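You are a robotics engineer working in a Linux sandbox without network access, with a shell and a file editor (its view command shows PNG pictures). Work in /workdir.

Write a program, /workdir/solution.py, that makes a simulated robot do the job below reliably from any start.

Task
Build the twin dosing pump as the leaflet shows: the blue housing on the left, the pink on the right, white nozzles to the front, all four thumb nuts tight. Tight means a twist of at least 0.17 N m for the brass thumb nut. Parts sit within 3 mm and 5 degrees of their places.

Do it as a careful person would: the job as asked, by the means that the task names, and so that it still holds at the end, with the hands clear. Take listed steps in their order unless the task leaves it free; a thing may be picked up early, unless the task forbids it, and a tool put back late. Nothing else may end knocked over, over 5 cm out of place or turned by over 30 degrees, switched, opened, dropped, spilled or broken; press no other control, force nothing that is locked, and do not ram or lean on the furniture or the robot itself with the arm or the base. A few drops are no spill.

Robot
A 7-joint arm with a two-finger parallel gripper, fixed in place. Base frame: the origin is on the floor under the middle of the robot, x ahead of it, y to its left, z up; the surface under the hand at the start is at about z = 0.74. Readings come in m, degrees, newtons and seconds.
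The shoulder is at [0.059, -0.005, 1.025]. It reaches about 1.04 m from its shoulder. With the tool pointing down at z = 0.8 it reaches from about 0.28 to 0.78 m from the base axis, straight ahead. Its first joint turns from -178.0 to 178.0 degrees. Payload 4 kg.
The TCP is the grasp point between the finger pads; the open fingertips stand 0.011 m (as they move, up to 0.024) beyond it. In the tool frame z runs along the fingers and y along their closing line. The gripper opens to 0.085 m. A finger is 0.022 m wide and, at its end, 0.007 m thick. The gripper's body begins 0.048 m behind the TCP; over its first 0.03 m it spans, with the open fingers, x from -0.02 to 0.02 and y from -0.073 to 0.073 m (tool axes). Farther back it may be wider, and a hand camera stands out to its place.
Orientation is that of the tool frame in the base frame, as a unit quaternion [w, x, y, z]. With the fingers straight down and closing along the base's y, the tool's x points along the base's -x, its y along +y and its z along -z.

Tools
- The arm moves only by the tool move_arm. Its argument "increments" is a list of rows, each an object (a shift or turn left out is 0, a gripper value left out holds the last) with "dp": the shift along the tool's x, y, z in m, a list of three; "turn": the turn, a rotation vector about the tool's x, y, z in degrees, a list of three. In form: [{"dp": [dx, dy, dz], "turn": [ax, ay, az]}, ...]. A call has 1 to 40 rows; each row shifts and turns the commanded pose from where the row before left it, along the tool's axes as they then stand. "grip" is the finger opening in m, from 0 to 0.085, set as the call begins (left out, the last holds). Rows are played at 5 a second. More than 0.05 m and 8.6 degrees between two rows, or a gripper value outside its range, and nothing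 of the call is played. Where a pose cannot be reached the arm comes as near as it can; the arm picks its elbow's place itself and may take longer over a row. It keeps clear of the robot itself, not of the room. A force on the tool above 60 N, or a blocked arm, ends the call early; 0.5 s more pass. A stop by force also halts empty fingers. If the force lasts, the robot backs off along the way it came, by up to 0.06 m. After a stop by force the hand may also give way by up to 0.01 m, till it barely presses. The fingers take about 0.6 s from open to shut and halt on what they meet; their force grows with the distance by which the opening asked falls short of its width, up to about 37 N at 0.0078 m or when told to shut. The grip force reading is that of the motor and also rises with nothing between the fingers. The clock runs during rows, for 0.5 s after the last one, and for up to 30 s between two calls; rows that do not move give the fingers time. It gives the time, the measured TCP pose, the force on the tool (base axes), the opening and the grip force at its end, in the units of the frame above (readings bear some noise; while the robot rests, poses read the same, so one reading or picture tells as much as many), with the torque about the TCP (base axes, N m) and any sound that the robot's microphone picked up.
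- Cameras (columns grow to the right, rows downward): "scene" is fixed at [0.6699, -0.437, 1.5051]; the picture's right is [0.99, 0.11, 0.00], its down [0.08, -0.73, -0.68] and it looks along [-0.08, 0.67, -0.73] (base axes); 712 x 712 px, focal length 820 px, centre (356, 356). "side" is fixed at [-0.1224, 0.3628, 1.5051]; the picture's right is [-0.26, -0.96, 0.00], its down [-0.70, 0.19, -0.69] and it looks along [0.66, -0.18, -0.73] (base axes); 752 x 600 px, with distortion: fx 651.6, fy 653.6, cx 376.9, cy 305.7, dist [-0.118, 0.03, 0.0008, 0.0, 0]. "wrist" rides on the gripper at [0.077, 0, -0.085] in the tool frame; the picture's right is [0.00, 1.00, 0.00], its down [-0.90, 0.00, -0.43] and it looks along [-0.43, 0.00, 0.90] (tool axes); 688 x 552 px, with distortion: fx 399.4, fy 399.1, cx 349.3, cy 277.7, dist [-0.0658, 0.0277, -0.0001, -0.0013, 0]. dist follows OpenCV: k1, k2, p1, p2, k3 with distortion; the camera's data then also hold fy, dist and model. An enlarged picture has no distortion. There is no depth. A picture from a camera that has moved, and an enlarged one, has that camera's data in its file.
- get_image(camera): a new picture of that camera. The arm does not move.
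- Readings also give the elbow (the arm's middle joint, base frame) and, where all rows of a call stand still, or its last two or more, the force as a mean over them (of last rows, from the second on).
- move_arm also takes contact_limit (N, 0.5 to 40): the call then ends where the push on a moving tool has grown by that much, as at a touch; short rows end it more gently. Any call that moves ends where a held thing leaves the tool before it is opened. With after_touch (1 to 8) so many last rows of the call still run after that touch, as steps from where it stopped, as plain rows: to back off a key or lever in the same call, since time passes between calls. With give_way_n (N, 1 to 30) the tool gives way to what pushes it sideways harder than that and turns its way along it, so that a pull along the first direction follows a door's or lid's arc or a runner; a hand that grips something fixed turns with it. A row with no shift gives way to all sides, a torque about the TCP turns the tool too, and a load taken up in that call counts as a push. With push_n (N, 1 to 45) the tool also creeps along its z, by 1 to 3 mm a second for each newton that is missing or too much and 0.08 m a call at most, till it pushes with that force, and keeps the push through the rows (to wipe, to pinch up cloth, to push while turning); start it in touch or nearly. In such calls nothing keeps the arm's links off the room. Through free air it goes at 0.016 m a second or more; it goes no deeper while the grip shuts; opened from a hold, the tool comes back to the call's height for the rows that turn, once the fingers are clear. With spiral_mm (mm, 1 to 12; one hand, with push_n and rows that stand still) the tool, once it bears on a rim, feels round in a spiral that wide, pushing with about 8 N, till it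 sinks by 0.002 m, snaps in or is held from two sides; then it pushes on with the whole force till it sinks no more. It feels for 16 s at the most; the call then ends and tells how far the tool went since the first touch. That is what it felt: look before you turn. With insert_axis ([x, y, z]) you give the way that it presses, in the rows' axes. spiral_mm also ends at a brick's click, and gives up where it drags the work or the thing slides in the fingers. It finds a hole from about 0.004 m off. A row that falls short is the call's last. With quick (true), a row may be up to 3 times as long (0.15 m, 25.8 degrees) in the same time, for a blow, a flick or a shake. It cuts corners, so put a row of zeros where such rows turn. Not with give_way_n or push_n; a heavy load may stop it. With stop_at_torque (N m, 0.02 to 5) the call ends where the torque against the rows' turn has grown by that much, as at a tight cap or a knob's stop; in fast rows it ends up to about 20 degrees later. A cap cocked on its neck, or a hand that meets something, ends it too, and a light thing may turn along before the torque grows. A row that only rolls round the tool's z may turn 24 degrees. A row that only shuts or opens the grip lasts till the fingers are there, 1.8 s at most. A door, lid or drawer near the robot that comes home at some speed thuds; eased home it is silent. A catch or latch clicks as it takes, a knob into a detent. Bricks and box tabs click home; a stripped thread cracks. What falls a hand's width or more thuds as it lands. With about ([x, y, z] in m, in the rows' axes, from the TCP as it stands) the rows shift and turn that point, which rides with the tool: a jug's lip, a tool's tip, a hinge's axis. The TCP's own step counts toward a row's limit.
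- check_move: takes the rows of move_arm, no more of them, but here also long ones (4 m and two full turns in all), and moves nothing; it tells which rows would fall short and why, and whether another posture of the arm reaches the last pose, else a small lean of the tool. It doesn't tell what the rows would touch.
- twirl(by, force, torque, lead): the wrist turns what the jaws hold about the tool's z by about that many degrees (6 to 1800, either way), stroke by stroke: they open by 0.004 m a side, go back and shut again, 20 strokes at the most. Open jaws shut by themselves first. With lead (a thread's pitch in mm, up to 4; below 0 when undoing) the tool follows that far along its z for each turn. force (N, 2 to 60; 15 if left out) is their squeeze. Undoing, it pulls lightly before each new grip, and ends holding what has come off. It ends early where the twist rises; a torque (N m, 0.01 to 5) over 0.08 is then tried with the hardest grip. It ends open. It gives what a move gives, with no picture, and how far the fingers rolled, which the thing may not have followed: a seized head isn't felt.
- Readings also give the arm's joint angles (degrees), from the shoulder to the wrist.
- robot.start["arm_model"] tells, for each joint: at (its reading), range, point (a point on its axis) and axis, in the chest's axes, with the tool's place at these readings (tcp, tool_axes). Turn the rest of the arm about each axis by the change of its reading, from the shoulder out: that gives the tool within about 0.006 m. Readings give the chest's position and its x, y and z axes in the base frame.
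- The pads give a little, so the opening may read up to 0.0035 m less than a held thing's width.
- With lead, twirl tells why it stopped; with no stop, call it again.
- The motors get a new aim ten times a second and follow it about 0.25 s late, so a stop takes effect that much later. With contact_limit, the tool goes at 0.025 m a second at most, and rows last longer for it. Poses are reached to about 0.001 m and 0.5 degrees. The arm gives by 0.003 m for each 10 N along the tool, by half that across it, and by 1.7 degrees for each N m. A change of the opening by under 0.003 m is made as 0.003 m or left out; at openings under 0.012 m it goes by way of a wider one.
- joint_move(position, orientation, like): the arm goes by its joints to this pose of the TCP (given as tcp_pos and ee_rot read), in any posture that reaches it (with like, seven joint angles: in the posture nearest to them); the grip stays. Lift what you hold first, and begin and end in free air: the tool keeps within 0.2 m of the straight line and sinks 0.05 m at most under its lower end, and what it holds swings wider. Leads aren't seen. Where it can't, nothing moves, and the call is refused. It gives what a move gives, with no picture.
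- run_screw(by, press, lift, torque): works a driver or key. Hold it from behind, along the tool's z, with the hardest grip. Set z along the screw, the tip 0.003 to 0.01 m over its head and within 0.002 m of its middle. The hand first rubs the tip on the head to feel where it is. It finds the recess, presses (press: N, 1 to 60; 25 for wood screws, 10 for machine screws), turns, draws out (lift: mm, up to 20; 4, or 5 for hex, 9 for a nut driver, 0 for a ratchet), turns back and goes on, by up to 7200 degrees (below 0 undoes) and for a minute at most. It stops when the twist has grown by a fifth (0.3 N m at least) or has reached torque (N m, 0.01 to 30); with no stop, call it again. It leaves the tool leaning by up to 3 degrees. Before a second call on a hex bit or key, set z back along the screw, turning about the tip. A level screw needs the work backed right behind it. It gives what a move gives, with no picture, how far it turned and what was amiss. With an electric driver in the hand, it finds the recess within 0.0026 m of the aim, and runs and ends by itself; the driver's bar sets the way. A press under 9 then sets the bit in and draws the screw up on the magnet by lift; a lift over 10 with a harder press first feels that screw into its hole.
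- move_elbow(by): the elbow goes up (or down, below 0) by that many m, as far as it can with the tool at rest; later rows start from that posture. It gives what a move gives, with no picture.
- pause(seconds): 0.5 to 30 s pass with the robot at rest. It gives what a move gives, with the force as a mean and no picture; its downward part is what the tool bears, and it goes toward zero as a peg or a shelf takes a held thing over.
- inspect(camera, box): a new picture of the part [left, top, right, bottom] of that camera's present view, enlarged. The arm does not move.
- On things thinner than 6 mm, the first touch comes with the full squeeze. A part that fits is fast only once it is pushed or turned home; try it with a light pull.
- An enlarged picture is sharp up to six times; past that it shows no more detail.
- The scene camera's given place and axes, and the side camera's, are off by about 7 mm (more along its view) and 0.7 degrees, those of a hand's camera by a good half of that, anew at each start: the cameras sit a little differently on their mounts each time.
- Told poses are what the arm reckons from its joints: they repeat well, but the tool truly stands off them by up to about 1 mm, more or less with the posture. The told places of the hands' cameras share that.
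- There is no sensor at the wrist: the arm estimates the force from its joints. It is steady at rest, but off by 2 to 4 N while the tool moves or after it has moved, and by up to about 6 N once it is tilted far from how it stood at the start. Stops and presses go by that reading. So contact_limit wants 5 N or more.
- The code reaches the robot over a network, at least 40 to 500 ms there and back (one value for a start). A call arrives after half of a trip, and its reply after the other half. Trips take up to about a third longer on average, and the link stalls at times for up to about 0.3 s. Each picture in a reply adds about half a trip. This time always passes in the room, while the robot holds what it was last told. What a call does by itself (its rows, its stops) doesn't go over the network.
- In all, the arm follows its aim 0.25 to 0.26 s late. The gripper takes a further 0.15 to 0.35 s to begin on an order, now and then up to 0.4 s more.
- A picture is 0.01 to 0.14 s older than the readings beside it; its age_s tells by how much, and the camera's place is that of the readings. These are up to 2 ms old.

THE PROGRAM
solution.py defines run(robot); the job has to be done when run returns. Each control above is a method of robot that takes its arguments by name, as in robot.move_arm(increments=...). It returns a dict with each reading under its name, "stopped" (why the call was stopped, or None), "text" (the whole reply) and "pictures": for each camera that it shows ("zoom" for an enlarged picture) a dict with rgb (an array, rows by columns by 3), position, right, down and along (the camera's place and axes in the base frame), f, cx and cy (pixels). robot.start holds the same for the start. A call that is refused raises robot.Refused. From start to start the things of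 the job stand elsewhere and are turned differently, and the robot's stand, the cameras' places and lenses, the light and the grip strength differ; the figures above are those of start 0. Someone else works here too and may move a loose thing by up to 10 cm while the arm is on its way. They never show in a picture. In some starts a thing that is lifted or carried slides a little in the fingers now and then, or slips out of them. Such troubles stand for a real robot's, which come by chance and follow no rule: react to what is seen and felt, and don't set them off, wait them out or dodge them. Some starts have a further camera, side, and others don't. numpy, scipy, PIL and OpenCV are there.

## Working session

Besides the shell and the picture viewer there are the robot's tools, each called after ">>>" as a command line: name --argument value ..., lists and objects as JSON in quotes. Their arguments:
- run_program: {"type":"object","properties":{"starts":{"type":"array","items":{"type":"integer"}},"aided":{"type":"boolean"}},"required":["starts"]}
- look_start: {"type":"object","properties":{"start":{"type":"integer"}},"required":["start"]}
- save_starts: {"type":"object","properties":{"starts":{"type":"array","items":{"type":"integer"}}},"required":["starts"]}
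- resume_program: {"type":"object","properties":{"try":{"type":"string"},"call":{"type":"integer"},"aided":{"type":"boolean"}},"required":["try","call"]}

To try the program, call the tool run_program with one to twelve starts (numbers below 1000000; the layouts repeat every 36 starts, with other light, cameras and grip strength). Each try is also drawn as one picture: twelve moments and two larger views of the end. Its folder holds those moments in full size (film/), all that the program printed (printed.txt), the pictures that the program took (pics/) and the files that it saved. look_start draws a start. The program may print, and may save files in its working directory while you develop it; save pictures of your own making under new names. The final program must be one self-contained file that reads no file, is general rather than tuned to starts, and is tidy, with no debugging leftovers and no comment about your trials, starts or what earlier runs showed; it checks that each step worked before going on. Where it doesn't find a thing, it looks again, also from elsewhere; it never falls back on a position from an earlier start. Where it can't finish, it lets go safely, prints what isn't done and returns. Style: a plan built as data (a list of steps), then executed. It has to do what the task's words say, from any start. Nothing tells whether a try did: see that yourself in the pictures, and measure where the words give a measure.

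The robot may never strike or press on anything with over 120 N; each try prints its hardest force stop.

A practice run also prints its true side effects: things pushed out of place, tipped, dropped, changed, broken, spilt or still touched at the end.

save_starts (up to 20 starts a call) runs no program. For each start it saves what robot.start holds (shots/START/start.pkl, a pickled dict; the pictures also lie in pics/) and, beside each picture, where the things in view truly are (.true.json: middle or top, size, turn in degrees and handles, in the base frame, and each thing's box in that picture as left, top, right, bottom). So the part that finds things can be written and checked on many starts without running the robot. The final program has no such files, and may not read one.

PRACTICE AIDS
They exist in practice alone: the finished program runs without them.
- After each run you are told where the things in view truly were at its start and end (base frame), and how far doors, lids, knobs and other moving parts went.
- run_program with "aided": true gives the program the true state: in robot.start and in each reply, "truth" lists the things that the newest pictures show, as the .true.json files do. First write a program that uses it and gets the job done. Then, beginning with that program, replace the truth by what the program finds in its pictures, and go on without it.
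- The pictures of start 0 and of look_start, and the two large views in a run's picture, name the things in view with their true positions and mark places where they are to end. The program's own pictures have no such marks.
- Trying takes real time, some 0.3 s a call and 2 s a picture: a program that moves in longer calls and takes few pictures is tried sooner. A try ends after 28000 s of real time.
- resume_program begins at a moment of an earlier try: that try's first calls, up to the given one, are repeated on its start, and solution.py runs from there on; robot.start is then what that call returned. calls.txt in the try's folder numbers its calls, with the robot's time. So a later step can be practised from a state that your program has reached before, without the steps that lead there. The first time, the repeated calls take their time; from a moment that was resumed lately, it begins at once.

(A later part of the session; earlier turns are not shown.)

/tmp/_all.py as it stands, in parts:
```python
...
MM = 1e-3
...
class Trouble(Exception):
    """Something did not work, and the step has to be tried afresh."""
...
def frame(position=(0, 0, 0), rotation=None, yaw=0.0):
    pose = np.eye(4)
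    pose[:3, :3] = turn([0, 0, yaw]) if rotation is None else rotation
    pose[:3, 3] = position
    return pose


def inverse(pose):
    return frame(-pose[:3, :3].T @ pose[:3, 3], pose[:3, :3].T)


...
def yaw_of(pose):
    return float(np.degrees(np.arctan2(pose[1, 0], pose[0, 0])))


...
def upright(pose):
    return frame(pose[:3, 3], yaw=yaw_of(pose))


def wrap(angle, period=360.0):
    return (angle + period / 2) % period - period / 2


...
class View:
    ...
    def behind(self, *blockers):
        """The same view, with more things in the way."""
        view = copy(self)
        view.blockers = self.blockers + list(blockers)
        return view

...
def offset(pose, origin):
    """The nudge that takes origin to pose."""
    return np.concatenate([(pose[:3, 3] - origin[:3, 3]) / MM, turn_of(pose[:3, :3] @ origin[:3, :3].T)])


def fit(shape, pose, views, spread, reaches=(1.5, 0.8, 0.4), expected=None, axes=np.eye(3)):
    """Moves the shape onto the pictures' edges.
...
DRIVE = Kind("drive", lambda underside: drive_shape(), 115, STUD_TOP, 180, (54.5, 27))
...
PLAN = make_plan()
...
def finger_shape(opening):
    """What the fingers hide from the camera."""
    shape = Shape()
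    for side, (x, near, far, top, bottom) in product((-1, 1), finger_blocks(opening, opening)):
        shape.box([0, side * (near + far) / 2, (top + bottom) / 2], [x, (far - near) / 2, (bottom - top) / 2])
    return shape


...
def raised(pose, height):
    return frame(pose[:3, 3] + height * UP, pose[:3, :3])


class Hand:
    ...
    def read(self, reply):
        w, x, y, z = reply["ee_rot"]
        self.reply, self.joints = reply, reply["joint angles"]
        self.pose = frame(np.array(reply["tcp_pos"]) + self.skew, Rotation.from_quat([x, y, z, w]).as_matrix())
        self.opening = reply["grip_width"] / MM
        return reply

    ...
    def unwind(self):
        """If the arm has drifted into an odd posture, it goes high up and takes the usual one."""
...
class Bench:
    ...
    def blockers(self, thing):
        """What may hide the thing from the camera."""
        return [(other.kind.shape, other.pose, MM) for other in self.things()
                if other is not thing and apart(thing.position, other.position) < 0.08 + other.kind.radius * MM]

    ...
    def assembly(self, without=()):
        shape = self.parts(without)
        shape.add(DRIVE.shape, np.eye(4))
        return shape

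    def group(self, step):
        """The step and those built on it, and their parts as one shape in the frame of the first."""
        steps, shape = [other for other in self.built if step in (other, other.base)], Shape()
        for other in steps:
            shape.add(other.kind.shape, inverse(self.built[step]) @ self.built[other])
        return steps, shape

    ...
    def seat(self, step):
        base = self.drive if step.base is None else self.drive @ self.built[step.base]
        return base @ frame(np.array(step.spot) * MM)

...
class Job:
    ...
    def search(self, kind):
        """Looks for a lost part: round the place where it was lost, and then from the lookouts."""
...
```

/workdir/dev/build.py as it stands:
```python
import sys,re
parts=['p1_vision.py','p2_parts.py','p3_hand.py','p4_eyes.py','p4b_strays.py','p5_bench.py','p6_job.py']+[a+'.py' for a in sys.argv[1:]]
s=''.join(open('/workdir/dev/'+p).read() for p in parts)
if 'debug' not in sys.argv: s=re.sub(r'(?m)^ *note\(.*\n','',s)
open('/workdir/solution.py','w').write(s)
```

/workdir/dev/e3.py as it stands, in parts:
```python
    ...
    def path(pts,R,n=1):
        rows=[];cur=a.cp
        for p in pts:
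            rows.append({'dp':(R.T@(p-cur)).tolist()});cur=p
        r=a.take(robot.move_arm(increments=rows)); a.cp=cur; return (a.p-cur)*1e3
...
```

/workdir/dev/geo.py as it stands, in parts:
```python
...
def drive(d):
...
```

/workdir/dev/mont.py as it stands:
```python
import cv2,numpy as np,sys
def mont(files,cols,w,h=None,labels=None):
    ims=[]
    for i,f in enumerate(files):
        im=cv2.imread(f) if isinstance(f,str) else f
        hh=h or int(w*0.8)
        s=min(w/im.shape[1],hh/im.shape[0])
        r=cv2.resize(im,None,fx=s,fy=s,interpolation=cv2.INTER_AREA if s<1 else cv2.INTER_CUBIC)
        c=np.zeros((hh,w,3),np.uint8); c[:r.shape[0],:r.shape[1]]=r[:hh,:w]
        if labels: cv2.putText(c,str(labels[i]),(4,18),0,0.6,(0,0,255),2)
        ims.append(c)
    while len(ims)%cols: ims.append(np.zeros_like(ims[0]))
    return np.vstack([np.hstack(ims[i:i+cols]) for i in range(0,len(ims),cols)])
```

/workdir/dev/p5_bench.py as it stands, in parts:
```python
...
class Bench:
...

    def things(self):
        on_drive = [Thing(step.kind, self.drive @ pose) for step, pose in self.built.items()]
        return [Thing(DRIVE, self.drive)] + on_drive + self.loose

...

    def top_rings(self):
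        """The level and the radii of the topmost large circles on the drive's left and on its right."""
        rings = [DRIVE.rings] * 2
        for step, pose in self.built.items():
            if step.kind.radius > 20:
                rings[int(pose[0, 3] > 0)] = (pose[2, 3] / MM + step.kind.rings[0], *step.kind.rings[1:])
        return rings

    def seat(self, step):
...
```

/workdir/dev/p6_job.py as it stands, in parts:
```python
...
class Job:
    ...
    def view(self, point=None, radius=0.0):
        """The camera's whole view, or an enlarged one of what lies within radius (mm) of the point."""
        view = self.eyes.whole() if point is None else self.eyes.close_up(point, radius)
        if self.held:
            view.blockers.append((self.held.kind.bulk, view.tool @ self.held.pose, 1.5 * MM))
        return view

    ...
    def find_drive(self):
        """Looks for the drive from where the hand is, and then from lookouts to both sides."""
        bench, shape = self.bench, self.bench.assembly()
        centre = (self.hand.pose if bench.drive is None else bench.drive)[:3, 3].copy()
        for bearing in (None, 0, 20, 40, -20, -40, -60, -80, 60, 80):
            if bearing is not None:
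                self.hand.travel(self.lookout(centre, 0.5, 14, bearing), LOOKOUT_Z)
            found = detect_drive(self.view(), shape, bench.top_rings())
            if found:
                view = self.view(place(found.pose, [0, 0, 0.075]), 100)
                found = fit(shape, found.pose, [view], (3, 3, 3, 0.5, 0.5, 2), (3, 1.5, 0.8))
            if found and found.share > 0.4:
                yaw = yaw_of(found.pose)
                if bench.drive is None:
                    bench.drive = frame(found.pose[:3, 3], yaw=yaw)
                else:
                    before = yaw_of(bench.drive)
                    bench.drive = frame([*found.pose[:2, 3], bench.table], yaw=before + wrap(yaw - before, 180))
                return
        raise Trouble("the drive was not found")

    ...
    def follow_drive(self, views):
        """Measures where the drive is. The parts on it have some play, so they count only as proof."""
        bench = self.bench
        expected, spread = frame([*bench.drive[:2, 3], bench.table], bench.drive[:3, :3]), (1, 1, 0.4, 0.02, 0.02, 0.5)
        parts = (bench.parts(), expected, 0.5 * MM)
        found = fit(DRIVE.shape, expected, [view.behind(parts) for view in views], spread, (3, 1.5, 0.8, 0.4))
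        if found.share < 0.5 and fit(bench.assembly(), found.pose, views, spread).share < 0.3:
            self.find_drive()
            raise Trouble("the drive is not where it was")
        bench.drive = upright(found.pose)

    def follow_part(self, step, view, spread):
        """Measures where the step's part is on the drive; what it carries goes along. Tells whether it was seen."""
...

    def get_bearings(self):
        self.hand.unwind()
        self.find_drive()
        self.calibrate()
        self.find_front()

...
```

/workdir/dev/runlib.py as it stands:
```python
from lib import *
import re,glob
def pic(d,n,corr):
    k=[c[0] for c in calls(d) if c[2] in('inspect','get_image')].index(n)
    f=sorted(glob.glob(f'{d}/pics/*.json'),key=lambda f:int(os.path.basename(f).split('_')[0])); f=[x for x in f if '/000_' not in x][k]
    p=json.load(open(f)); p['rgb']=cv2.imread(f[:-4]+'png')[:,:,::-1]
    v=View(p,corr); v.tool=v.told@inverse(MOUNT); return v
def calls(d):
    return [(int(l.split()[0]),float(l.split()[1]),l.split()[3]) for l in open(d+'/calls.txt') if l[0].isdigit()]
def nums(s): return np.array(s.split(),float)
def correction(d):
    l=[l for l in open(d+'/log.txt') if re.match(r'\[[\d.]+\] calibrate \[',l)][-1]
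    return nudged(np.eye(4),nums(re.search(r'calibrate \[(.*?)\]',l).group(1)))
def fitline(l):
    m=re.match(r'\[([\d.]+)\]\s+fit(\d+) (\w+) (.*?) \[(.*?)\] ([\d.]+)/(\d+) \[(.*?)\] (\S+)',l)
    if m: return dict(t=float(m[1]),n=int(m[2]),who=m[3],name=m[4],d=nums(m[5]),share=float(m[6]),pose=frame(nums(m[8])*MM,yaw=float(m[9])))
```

```bash
cd /workdir/runs/030_start121 && python3 -c "
import sys; sys.path.insert(0,'/workdir/dev')
from mont import *
N=[199,219,220,221,223,225]
cv2.imwrite('/tmp/m.png',mont([f'fit{n:03d}.jpg' for n in N],3,600,480,N))"; cd ..; python3 - <<'EOF'
import sys; sys.path.insert(0,'/workdir/dev')
from runlib import *
for d in sorted(glob.glob('/workdir/runs/0[23][06]_start*')):
    if not os.path.exists(d+'/log.txt'): continue
    L=[l for l in open(d+'/log.txt') if 'follow_drive' in l and 'fit' in l]
    print(d[-12:],[ (('S' if 'shape' in l else '')+re.search(r'\] ([\d.]+/\d+)',l)[1]) for l in L[-8:]])
EOF
```

```text
/020_start14 ['S0.63/1198', 'S0.60/590', 'S0.62/356', 'S0.68/354', 'S0.92/72', 'S0.62/88', 'S0.63/606', 'S0.61/526']
/020_start18 ['S0.63/985', 'S0.62/501', 'S0.40/92', 'S0.45/165', 'S0.67/254', 'S0.73/250', 'S0.58/440', 'S0.71/309']
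s/020_start2 ['S0.51/742', 'S0.51/623', 'S0.49/1133', 'S0.47/564', 'S0.60/813', 'S0.64/348', 'S0.59/358', 'S0.64/353']
/020_start22 ['S0.68/53', 'S0.17/2', 'S0.67/49', 'S0.17/2', 'S0.47/53', 'S0.58/10', 'S0.72/509', 'S0.74/421']
/020_start27 ['S0.51/1154', 'S0.48/708', 'S0.62/361', 'S0.59/365', 'S0.82/76', 'S0.59/81', 'S0.65/517', 'S0.73/443']
/020_start33 ['S0.64/1145', 'S0.58/544', 'S0.63/350', 'S0.61/348', 'S0.72/58', 'S0.75/20', 'S0.65/559', 'S0.70/465']
s/020_start5 ['S0.59/1153', 'S0.56/783', 'S0.60/72', 'S0.57/147', 'S0.71/251', 'S0.70/227', 'S0.54/197', 'S0.57/67']
s/020_start9 ['S0.57/1047', 'S0.50/480', 'S0.59/356', 'S0.61/353', 'S0.90/58', 'S0.67/79', 'S0.57/262', 'S0.76/197']
/026_start25 ['0.81/176', '0.75/170', '0.82/88', '0.69/65', '0.76/96', '0.71/72', '0.76/72', '0.69/48']
/026_start29 ['0.80/191', '0.70/223', '0.91/99', '0.61/101', '0.71/72', '0.76/72', '0.85/48', '0.67/48']
/026_start30 ['0.61/280', '0.75/197', '0.78/144', '0.86/85', '0.64/72', '0.62/72', '0.77/48', '0.88/48']
/026_start32 ['0.85/168', '0.84/50', '0.52/50', '0.81/72', '0.80/96', '0.75/48', '0.33/48', 'S0.43/627']
/026_start34 ['0.85/184', '0.71/103', '0.60/82', '0.75/48', '0.65/72', '0.67/48', '0.29/48', 'S0.43/733']
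/026_start35 ['0.79/174', '0.71/161', '0.79/73', '0.49/96', 'S0.62/575', '0.73/96', '0.69/48', '0.60/48']
/026_start39 ['0.62/250', '0.68/236', '0.84/181', '0.67/76', '0.74/72', '0.82/72', '0.57/72', '0.52/48']
/026_start41 ['0.73/228', '0.80/189', '0.70/156', '0.82/96', '0.51/72', '0.74/96', '0.71/48', '0.75/48']
/026_start43 ['0.75/234', '0.76/193', '0.75/150', '0.66/97', '0.61/72', '0.74/72', '0.79/48', '0.56/48']
/026_start47 ['0.78/170', '0.84/171', '0.82/94', '0.74/65', '0.58/96', '0.56/72', '0.79/72', '0.67/48']
030_start108 ['0.79/191', '0.73/172', '0.66/103', '0.48/96', 'S0.63/573', '0.59/96', '0.73/48', '0.83/48']
030_start109 ['0.80/172', '0.82/172', '0.75/168', '0.85/132', '0.61/96', '0.71/96', '0.65/72', '0.79/48']
030_start110 ['0.81/178', '0.73/93', '0.52/77', '0.85/72', '0.72/96', '0.81/48', '0.21/48', 'S0.42/691']
030_start112 ['0.58/79', '0.46/85', 'S0.71/650', '0.79/48', '0.64/72', '0.62/48', '0.25/48', 'S0.43/526']
030_start114 ['0.89/178', '0.86/176', '0.85/144', '0.77/84', '0.56/96', '0.70/96', '0.74/72', '0.90/48']
030_start116 ['0.85/182', '0.83/172', '0.75/144', '0.72/96', '0.70/96', '0.61/96', '0.58/48', '0.77/48']
030_start117 ['0.75/234', '0.84/184', '0.83/72', '0.66/80', '0.62/96', '0.56/96', '0.64/72', '0.65/48']
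030_start118 ['0.82/148', '0.82/166', '0.92/95', '0.75/95', '0.68/96', '0.64/96', '0.64/72', '0.71/48']
030_start120 ['0.84/176', '0.87/174', '0.85/113', '0.70/91', '0.76/72', '0.65/96', '0.76/50', '0.58/48']
030_start121 ['0.21/48', 'S0.18/327', '0.19/48', 'S0.13/502', '0.06/48', 'S0.08/589', '0.17/48', 'S0.24/627']
030_start122 ['0.00/4', 'S0.63/423', '0.52/48', '0.71/48', '0.68/73', '0.73/48', '0.33/48', 'S0.40/681']
030_start123 ['0.85/174', '0.84/178', '0.72/54', '0.65/55', '0.68/63', '0.69/72', '0.85/72', '0.50/48']
```

View /tmp/m.png

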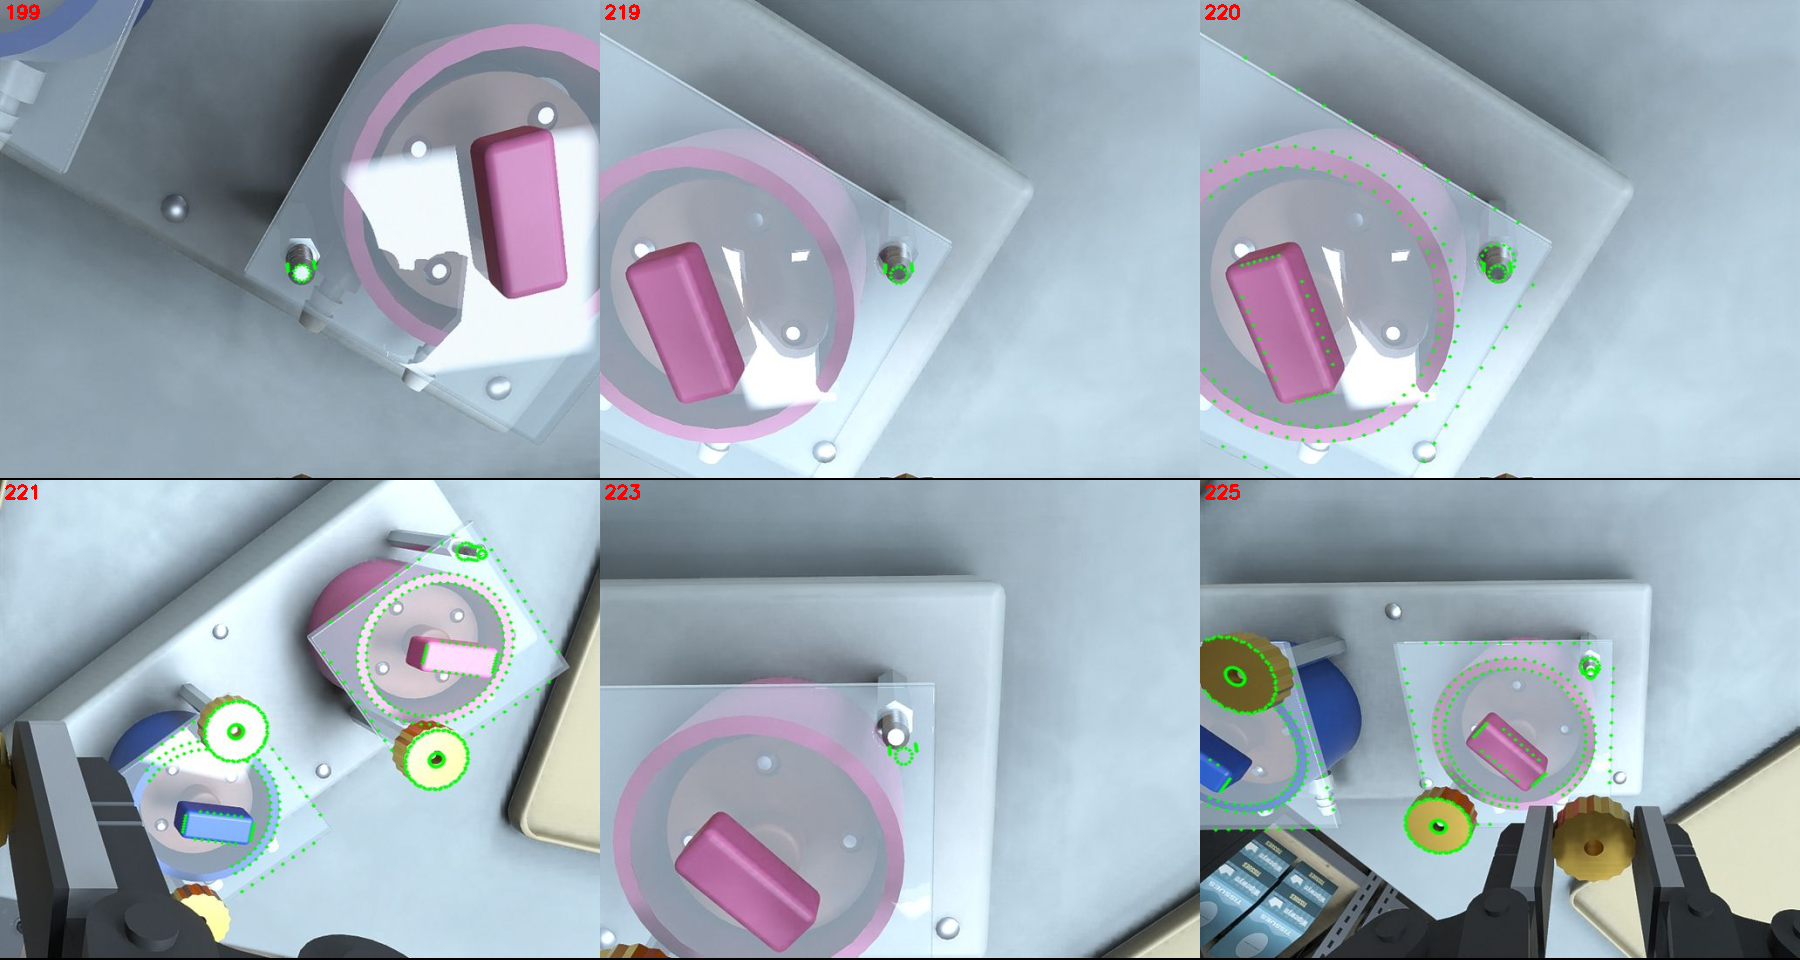

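```bash
cd /workdir/dev && cat > t_proof.py <<'EOF'
from runlib import *
from multiprocessing import Pool
def go(d):
    corr=correction(d); L=open(d+'/log.txt').read().splitlines(); C=calls(d)
    F=[f for f in map(fitline,L) if f and f['who']=='follow_drive' and f['name']=='drive']
    done=[float(l[1:l.index(']')]) for l in L if ' DONE ' in l]
    out=[]
    for f in F:
        n=sum(t<f['t'] for t in done)
        if n<12 or f['t']>1600 and '121' in d: continue
        c=[c for c in C if c[2]=='get_image' and f['t']-.1<c[1]<f['t']+3][0]
        v=pic(d,c[0],corr); v.blockers.append((finger_shape(25), v.tool, 1.2*MM))
        row=[]
        for sh in ((0,0),(1,-1),(4,2),(-3,5),(12,-9)):
            j=Job.__new__(Job); j.bench=b=Bench(); b.drive=frame(f['pose'][:3,3]+[sh[0]*MM,sh[1]*MM,0],f['pose'][:3,:3])
            for s in PLAN[:n]: b.built[s]=inverse(b.drive)@b.seat(s)
            best=0
            for s in [s for s in b.built if s.kind.radius>20][-2:]:
                steps,shape=b.group(s)
                r=fit(shape,b.drive@b.built[s],[v.behind((b.assembly(steps),b.drive,0.3*MM))],(0.7,0.7,0.5,0.1,0.1,2))
                best=max(best,r.share)
            row.append(best)
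        out.append(row)
    return np.array(out)
with Pool(2) as p:
    D=sorted(glob.glob('/workdir/runs/030_start*')+glob.glob('/workdir/runs/026_start*'))
    R=p.map(go,D)
A=np.vstack(R); print(len(A)); print(np.percentile(A,[0,5,50,95,100],axis=0)); print(R[D.index('/workdir/runs/030_start121')])
EOF
python3 t_proof.py
```

```text
132
[[0.6  0.4  0.08 0.1  0.04]
 [0.66 0.64 0.11 0.11 0.06]
 [0.82 0.81 0.21 0.18 0.11]
 [0.96 0.95 0.32 0.3  0.18]
 [0.99 0.99 0.41 0.61 0.44]]
[[0.91 0.9  0.08 0.13 0.06]
 [0.87 0.83 0.21 0.2  0.13]
 [0.75 0.75 0.21 0.19 0.13]
 [0.79 0.78 0.19 0.17 0.12]
 [0.74 0.73 0.16 0.14 0.13]
 [0.91 0.94 0.34 0.14 0.2 ]]
```

```bash
cd /workdir/dev && python3 - <<'EOF'
def sub(f,a,b,n=1):
    s=open(f).read(); assert s.count(a)==n,(f,a,s.count(a)); open(f,'w').write(s.replace(a,b))
sub('p6_job.py','''        centre = (self.hand.pose if bench.drive is None else bench.drive)[:3, 3].copy()
''','''        centre = (self.hand.pose if bench.drive is None else bench.drive)[:3, 3].copy()
        spread = (3, 3, 3, 0.5, 0.5, 2) if bench.drive is None else (5, 5, 0.1, 0.02, 0.02, 2)
''')
sub('p6_job.py','''                found = fit(shape, found.pose, [view], (3, 3, 3, 0.5, 0.5, 2), (3, 1.5, 0.8))
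''','''                found = fit(shape, found.pose, [view], spread, (3, 1.5, 0.8), bench.on_table(found.pose))
''')
sub('p6_job.py','''                yaw = yaw_of(found.pose)
                if bench.drive is None:
                    bench.drive = frame(found.pose[:3, 3], yaw=yaw)
                else:
                    before = yaw_of(bench.drive)
                    bench.drive = frame([*found.pose[:2, 3], bench.table], yaw=before + wrap(yaw - before, 180))
                return
''','''                reversed_ = bench.drive is not None and found.pose[:3, 0] @ bench.drive[:3, 0] < 0
                bench.drive = upright(found.pose) @ frame(yaw=180 * reversed_)
                return
'''.replace('reversed_','swapped'))
sub('p6_job.py','''        """Measures where the drive is. The parts on it have some play, so they count only as proof."""
        bench = self.bench
        expected, spread = frame([*bench.drive[:2, 3], bench.table], bench.drive[:3, :3]), (1, 1, 0.4, 0.02, 0.02, 0.5)
        parts = (bench.parts(), expected, 0.5 * MM)
        found = fit(DRIVE.shape, expected, [view.behind(parts) for view in views], spread, (3, 1.5, 0.8, 0.4))
        if found.share < 0.5 and fit(bench.assembly(), found.pose, views, spread).share < 0.3:
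            self.find_drive()
            raise Trouble("the drive is not where it was")
        bench.drive = upright(found.pose)
''','''        """Measures where the drive is. The parts on it have some play, so they count only as proof."""
        bench, expected = self.bench, self.bench.on_table(self.bench.drive)
        past_parts = [view.behind((bench.parts(), expected, 0.5 * MM)) for view in views]
        found = fit(DRIVE.shape, expected, past_parts, (1, 1, 0.4, 0.02, 0.02, 0.5), (3, 1.5, 0.8, 0.4))
        bench.drive = upright(found.pose)
        proofs = (self.follow_part(step, views[-1], (0.7, 0.7, 0.5, 0.1, 0.1, 2)) for step in bench.topmost())
        if found.share < (0.5 if bench.built else 0.3) and not any(proofs):
            self.find_drive()
            raise Trouble("the drive is not where it was")
''')
sub('p6_job.py','''    def get_bearings(self):
        self.hand.unwind()
''','''    def get_bearings(self):
        self.bench.drive = None
        self.hand.unwind()
''')
sub('p5_bench.py','''    def things(self):''','''    def on_table(self, pose):
        return frame([*pose[:2, 3], self.table], yaw=yaw_of(pose))

    def things(self):''')
sub('p5_bench.py','''    def top_rings(self):
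        """The level and the radii of the topmost large circles on the drive's left and on its right."""
        rings = [DRIVE.rings] * 2
        for step, pose in self.built.items():
            if step.kind.radius > 20:
                rings[int(pose[0, 3] > 0)] = (pose[2, 3] / MM + step.kind.rings[0], *step.kind.rings[1:])
        return rings
''','''    def topmost(self):
        """The steps of the uppermost large part on each side of the drive."""
        return [step for step in self.built if step.kind.radius > 20][-2:]

    def top_rings(self):
        """The level and the radii of the topmost large circles on the drive's left and on its right."""
        rings = [DRIVE.rings] * 2
        for step in self.topmost():
            x, _, z = self.built[step][:3, 3] / MM
            rings[int(x > 0)] = (z + step.kind.rings[0], *step.kind.rings[1:])
        return rings
''')
EOF
cat > t_fd.py <<'EOF'
from runlib import *
d='/workdir/runs/030_start121'; corr=correction(d); C=calls(d)
F=[f for f in map(fitline,open(d+'/log.txt')) if f and f['who']=='find_drive' and f['t']>1000]
true=frame([.4379,.2865,.7398],yaw=6.1)
b=Bench(); b.drive=true; b.table=.7398
for s in PLAN[:17]: b.built[s]=inverse(b.drive)@b.seat(s)
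for s,z in zip(PLAN[14:17],(1.45,1.44,1.28)): b.built[s]=raised(b.built[s],z*MM)
for f in F:
    c=[c for c in C if c[2]=='inspect' and f['t']-.1<c[1]<f['t']+8][-1 if 0 else 0]
    best=None
    for c in [c for c in C if c[2]=='inspect' and f['t']-.1<c[1]<f['t']+6]:
        v=pic(d,c[0],corr); v.blockers.append((finger_shape(25), v.tool, 1.2*MM))
        P=f['pose'] if abs(yaw_of(f['pose']))<90 else f['pose']@frame(yaw=180)
        r=fit(b.assembly(),P,[v],(5,5,.1,.02,.02,2),(3,1.5,.8),b.on_table(P))
        print(f['n'],c[0],offset(P,true),offset(r.pose,true),round(r.share,2),r.count)
EOF
python3 t_fd.py; grep -E "seat .*nut" ../runs/030_start121/log.txt | tail -5; grep -E "check_seat|follow_part" ../runs/030_start121/log.txt | tail -4
```

```text
221 686 [ 0.9 -2.1 -1.4  0.   0.  -0.5] [ 0.06 -0.71 -0.11 -0.01 -0.   -0.41] 0.37 531
225 690 [-3.3 -1.1 -2.2  0.   0.  -0.6] [-0.92  1.61  0.04 -0.   -0.01 -2.01] 0.63 38
225 692 [-3.3 -1.1 -2.2  0.   0.  -0.6] [-0.45 -4.17 -0.02  0.   -0.01  3.79] 0.54 173
225 694 [-3.3 -1.1 -2.2  0.   0.  -0.6] [-1.01 -0.15 -0.1   0.   -0.01 -0.31] 0.35 471
229 706 [ 1.  -2.  -1.5  0.   0.  -0.5] [ 0.15 -0.6  -0.13 -0.01 -0.   -0.44] 0.35 530
233 710 [ 0.7 -2.6  0.   0.   0.  -0.8] [ 0.47 -2.81 -0.02  0.    0.   -1.6 ] 0.09 95
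233 712 [ 0.7 -2.6  0.   0.   0.  -0.8] [ 0.38 -5.65 -0.01 -0.    0.    1.55] 0.14 140
233 714 [ 0.7 -2.6  0.   0.   0.  -0.8] [ 0.71 -1.94 -0.09  0.   -0.01 -2.2 ] 0.23 423
237 726 [ 0.9 -2.1 -1.5  0.   0.  -0.5] [-0.06 -0.66 -0.1  -0.01 -0.   -0.47] 0.33 526
241 738 [ 0.8 -1.9 -1.6  0.   0.  -0.6] [-0.12 -0.48 -0.12 -0.01  0.   -0.45] 0.34 526
245 750 [ 0.5 -2.  -1.7  0.   0.  -0.6] [-0.38 -0.44 -0.13 -0.01  0.   -0.48] 0.34 527
249 754 [-2.9 -1.6 -2.2  0.   0.  -0.7] [-0.61  2.13  0.03 -0.   -0.01 -2.95] 0.67 39
249 756 [-2.9 -1.6 -2.2  0.   0.  -0.7] [-0.47 -1.34  0.01  0.   -0.01  0.51] 0.66 172
249 758 [-2.9 -1.6 -2.2  0.   0.  -0.7] [-0.53 -0.53 -0.09  0.   -0.01 -0.32] 0.36 467
[1470.3] seat front thumb nut on the right [ 0.05 -0.42  1.3  -0.   -0.   11.92]
[1498.9]   fit207 check_seat thumb nut [-0.03  0.09  0.13  0.02 -0.03  7.35] 0.93/104 [468.4 261.  842.3] 25.4
[1498.9] seat front thumb nut on the right [ 0.02 -0.34  0.77 -0.   -0.   19.27]
[1527.4]   fit209 check_seat thumb nut [-0.23  0.84  0.43 -0.04 -0.03  1.19] 0.96/104 [468.2 261.8 842.7] 26.6
[1527.4] seat front thumb nut on the right [-0.23  0.54  1.28 -0.   -0.   20.46]
[1498.9]   fit207 check_seat thumb nut [-0.03  0.09  0.13  0.02 -0.03  7.35] 0.93/104 [468.4 261.  842.3] 25.4
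[1498.9]   fit208 follow_part shape [ 0.   -0.01  0.01  0.   -0.01  0.  ] 0.93/104 [468.4 261.  842.3] 25.4
[1527.4]   fit209 check_seat thumb nut [-0.23  0.84  0.43 -0.04 -0.03  1.19] 0.96/104 [468.2 261.8 842.7] 26.6
[1527.4]   fit210 follow_part shape [-0.01  0.04  0.08  0.   -0.   -0.  ] 0.96/104 [468.2 261.8 842.8] 26.6
```

```bash
cd /workdir/dev && python3 - <<'EOF'
def sub(f,a,b,n=1):
    s=open(f).read(); assert s.count(a)==n,(f,a,s.count(a)); open(f,'w').write(s.replace(a,b))
sub('p6_job.py','''        spread = (3, 3, 3, 0.5, 0.5, 2) if bench.drive is None else (5, 5, 0.1, 0.02, 0.02, 2)
''','''        spread, least = ((3, 3, 3, 0.5, 0.5, 2), 0.4) if bench.drive is None else ((5, 5, 0.1, 0.02, 0.02, 2), 0.3)
''')
sub('p6_job.py','if found and found.share > 0.4:','if found and found.share > least:')
EOF
cat nuts.py; tail -32 ../runs/030_start110/log.txt | cut -c1-260 | grep -v "fit"
```

```text
import sys,re,glob
for d in sorted(glob.glob(f'/workdir/runs/{sys.argv[1]}_start*')):
    out=[];cur=[];z=None
    for l in open(d+'/log.txt'):
        m=re.match(r'\[[\d.]+\] twirl (\S+) (\S+) (.*?) \[',l)
        if m: cur.append((float(m[1]) if m[1]!='None' else 0,'T' if 'torque' in m[3] else ('' if m[3]=='None' else '?'+m[3][:30])))
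        m=re.match(r'\[[\d.]+\] seat .*nut.*?\[(.*?)\]',l)
        if m: z=float(m[1].split()[2])
        if 'DONE' in l and 'nut' in l:
            out.append(f'{sum(c[0] for c in cur):.0f}('+','.join(f'{c[0]:.0f}{c[1]}' for c in cur if c[1] or c is cur[-1])+f') z{z}');cur=[]
    print(d.split('/')[-1],' '.join(out))
[1545.0] twirl 900.0 6 None [38.3, 38.2, 16.4, 86.0, -12.2, 56.9, -79.6] [0.5, -1.3, 0.0]
[1547.1] set_grip 34.6 -> 35.0 0.1 N [0.6, -1.3, 0.0] cpu 0.0
[1547.1] seat back thumb nut on the right [ 0.64  0.5   3.66 -0.    0.   -7.4 ]
[1616.2] twirl 900.0 6 None [38.4, 38.3, 16.3, 86.3, -11.9, 56.4, -80.4] [0.3, -3.2, 1.0]
[1618.3] set_grip 34.6 -> 35.0 0.0 N [0.2, -3.2, 0.9] cpu 0.0
[1618.3] seat back thumb nut on the right [ 0.74  0.31  1.65 -0.    0.   -6.04]
[1646.7] twirl 209.0 3 the twist at the wrist rose to the torque asked for [35.3, 38.5, 11.9, 85.4, -9.2, 57.0, -66.3] [-0.4, -3.0, -0.6]
[1648.8] set_grip 34.6 -> 34.6 0.2 N [-0.4, -3.0, -0.5] cpu 0.0
[1648.8] seat back thumb nut on the right [  0.68   0.35   1.22  -0.     0.   -18.02]
[1671.7] twirl 90.0 3 None [24.3, 39.0, -6.9, 84.5, 5.0, 57.0, -5.0] [0.3, -2.6, -0.3]
[1673.7] set_grip 34.6 -> 35.0 0.1 N [0.4, -2.7, -0.3] cpu 0.0
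[1673.7] seat back thumb nut on the right [  1.     0.97   1.14  -0.     0.   -19.93]
[1689.9] twirl 2.0 2 the twist at the wrist rose to the torque asked for [13.5, 41.4, -25.8, 84.4, 19.8, 58.8, 56.9] [0.1, -2.5, -0.5]
[1692.1] set_grip 34.6 -> 34.6 0.0 N [0.1, -2.5, -0.5] cpu 0.0
[1692.1] seat back thumb nut on the right [  0.64   1.07   0.91  -0.     0.   -19.91]
[1710.6] twirl 90.0 3 None [25.4, 38.8, -5.1, 84.9, 3.8, 56.6, -9.7] [0.0, -2.8, 0.5]
[1712.7] set_grip 34.6 -> 35.0 0.2 N [0.0, -2.8, 0.5] cpu 0.0
[1714.5] set_grip 28.6 -> 28.9 0.1 N [0.0, -2.8, 0.4] cpu 0.0
[1717.2] seat back thumb nut on the right [  0.99   0.86   1.17  -0.     0.   -19.93]
[1717.2] do back thumb nut on the right DONE joints [25.3, 36.0, -5.4, 81.8, 3.5, 62.4, -9.4] [ 0.12 62.29] cpu 5.4
```

```bash
cd /workdir/dev && python3 build.py debug && cd .. && python3 -m pyflakes solution.py 2>/dev/null | head; python3 -c "import ast;ast.parse(open('solution.py').read())"; mkdir -p dev/bak31 && cp dev/p*.py dev/bak31/
```

```text
(no output)
```

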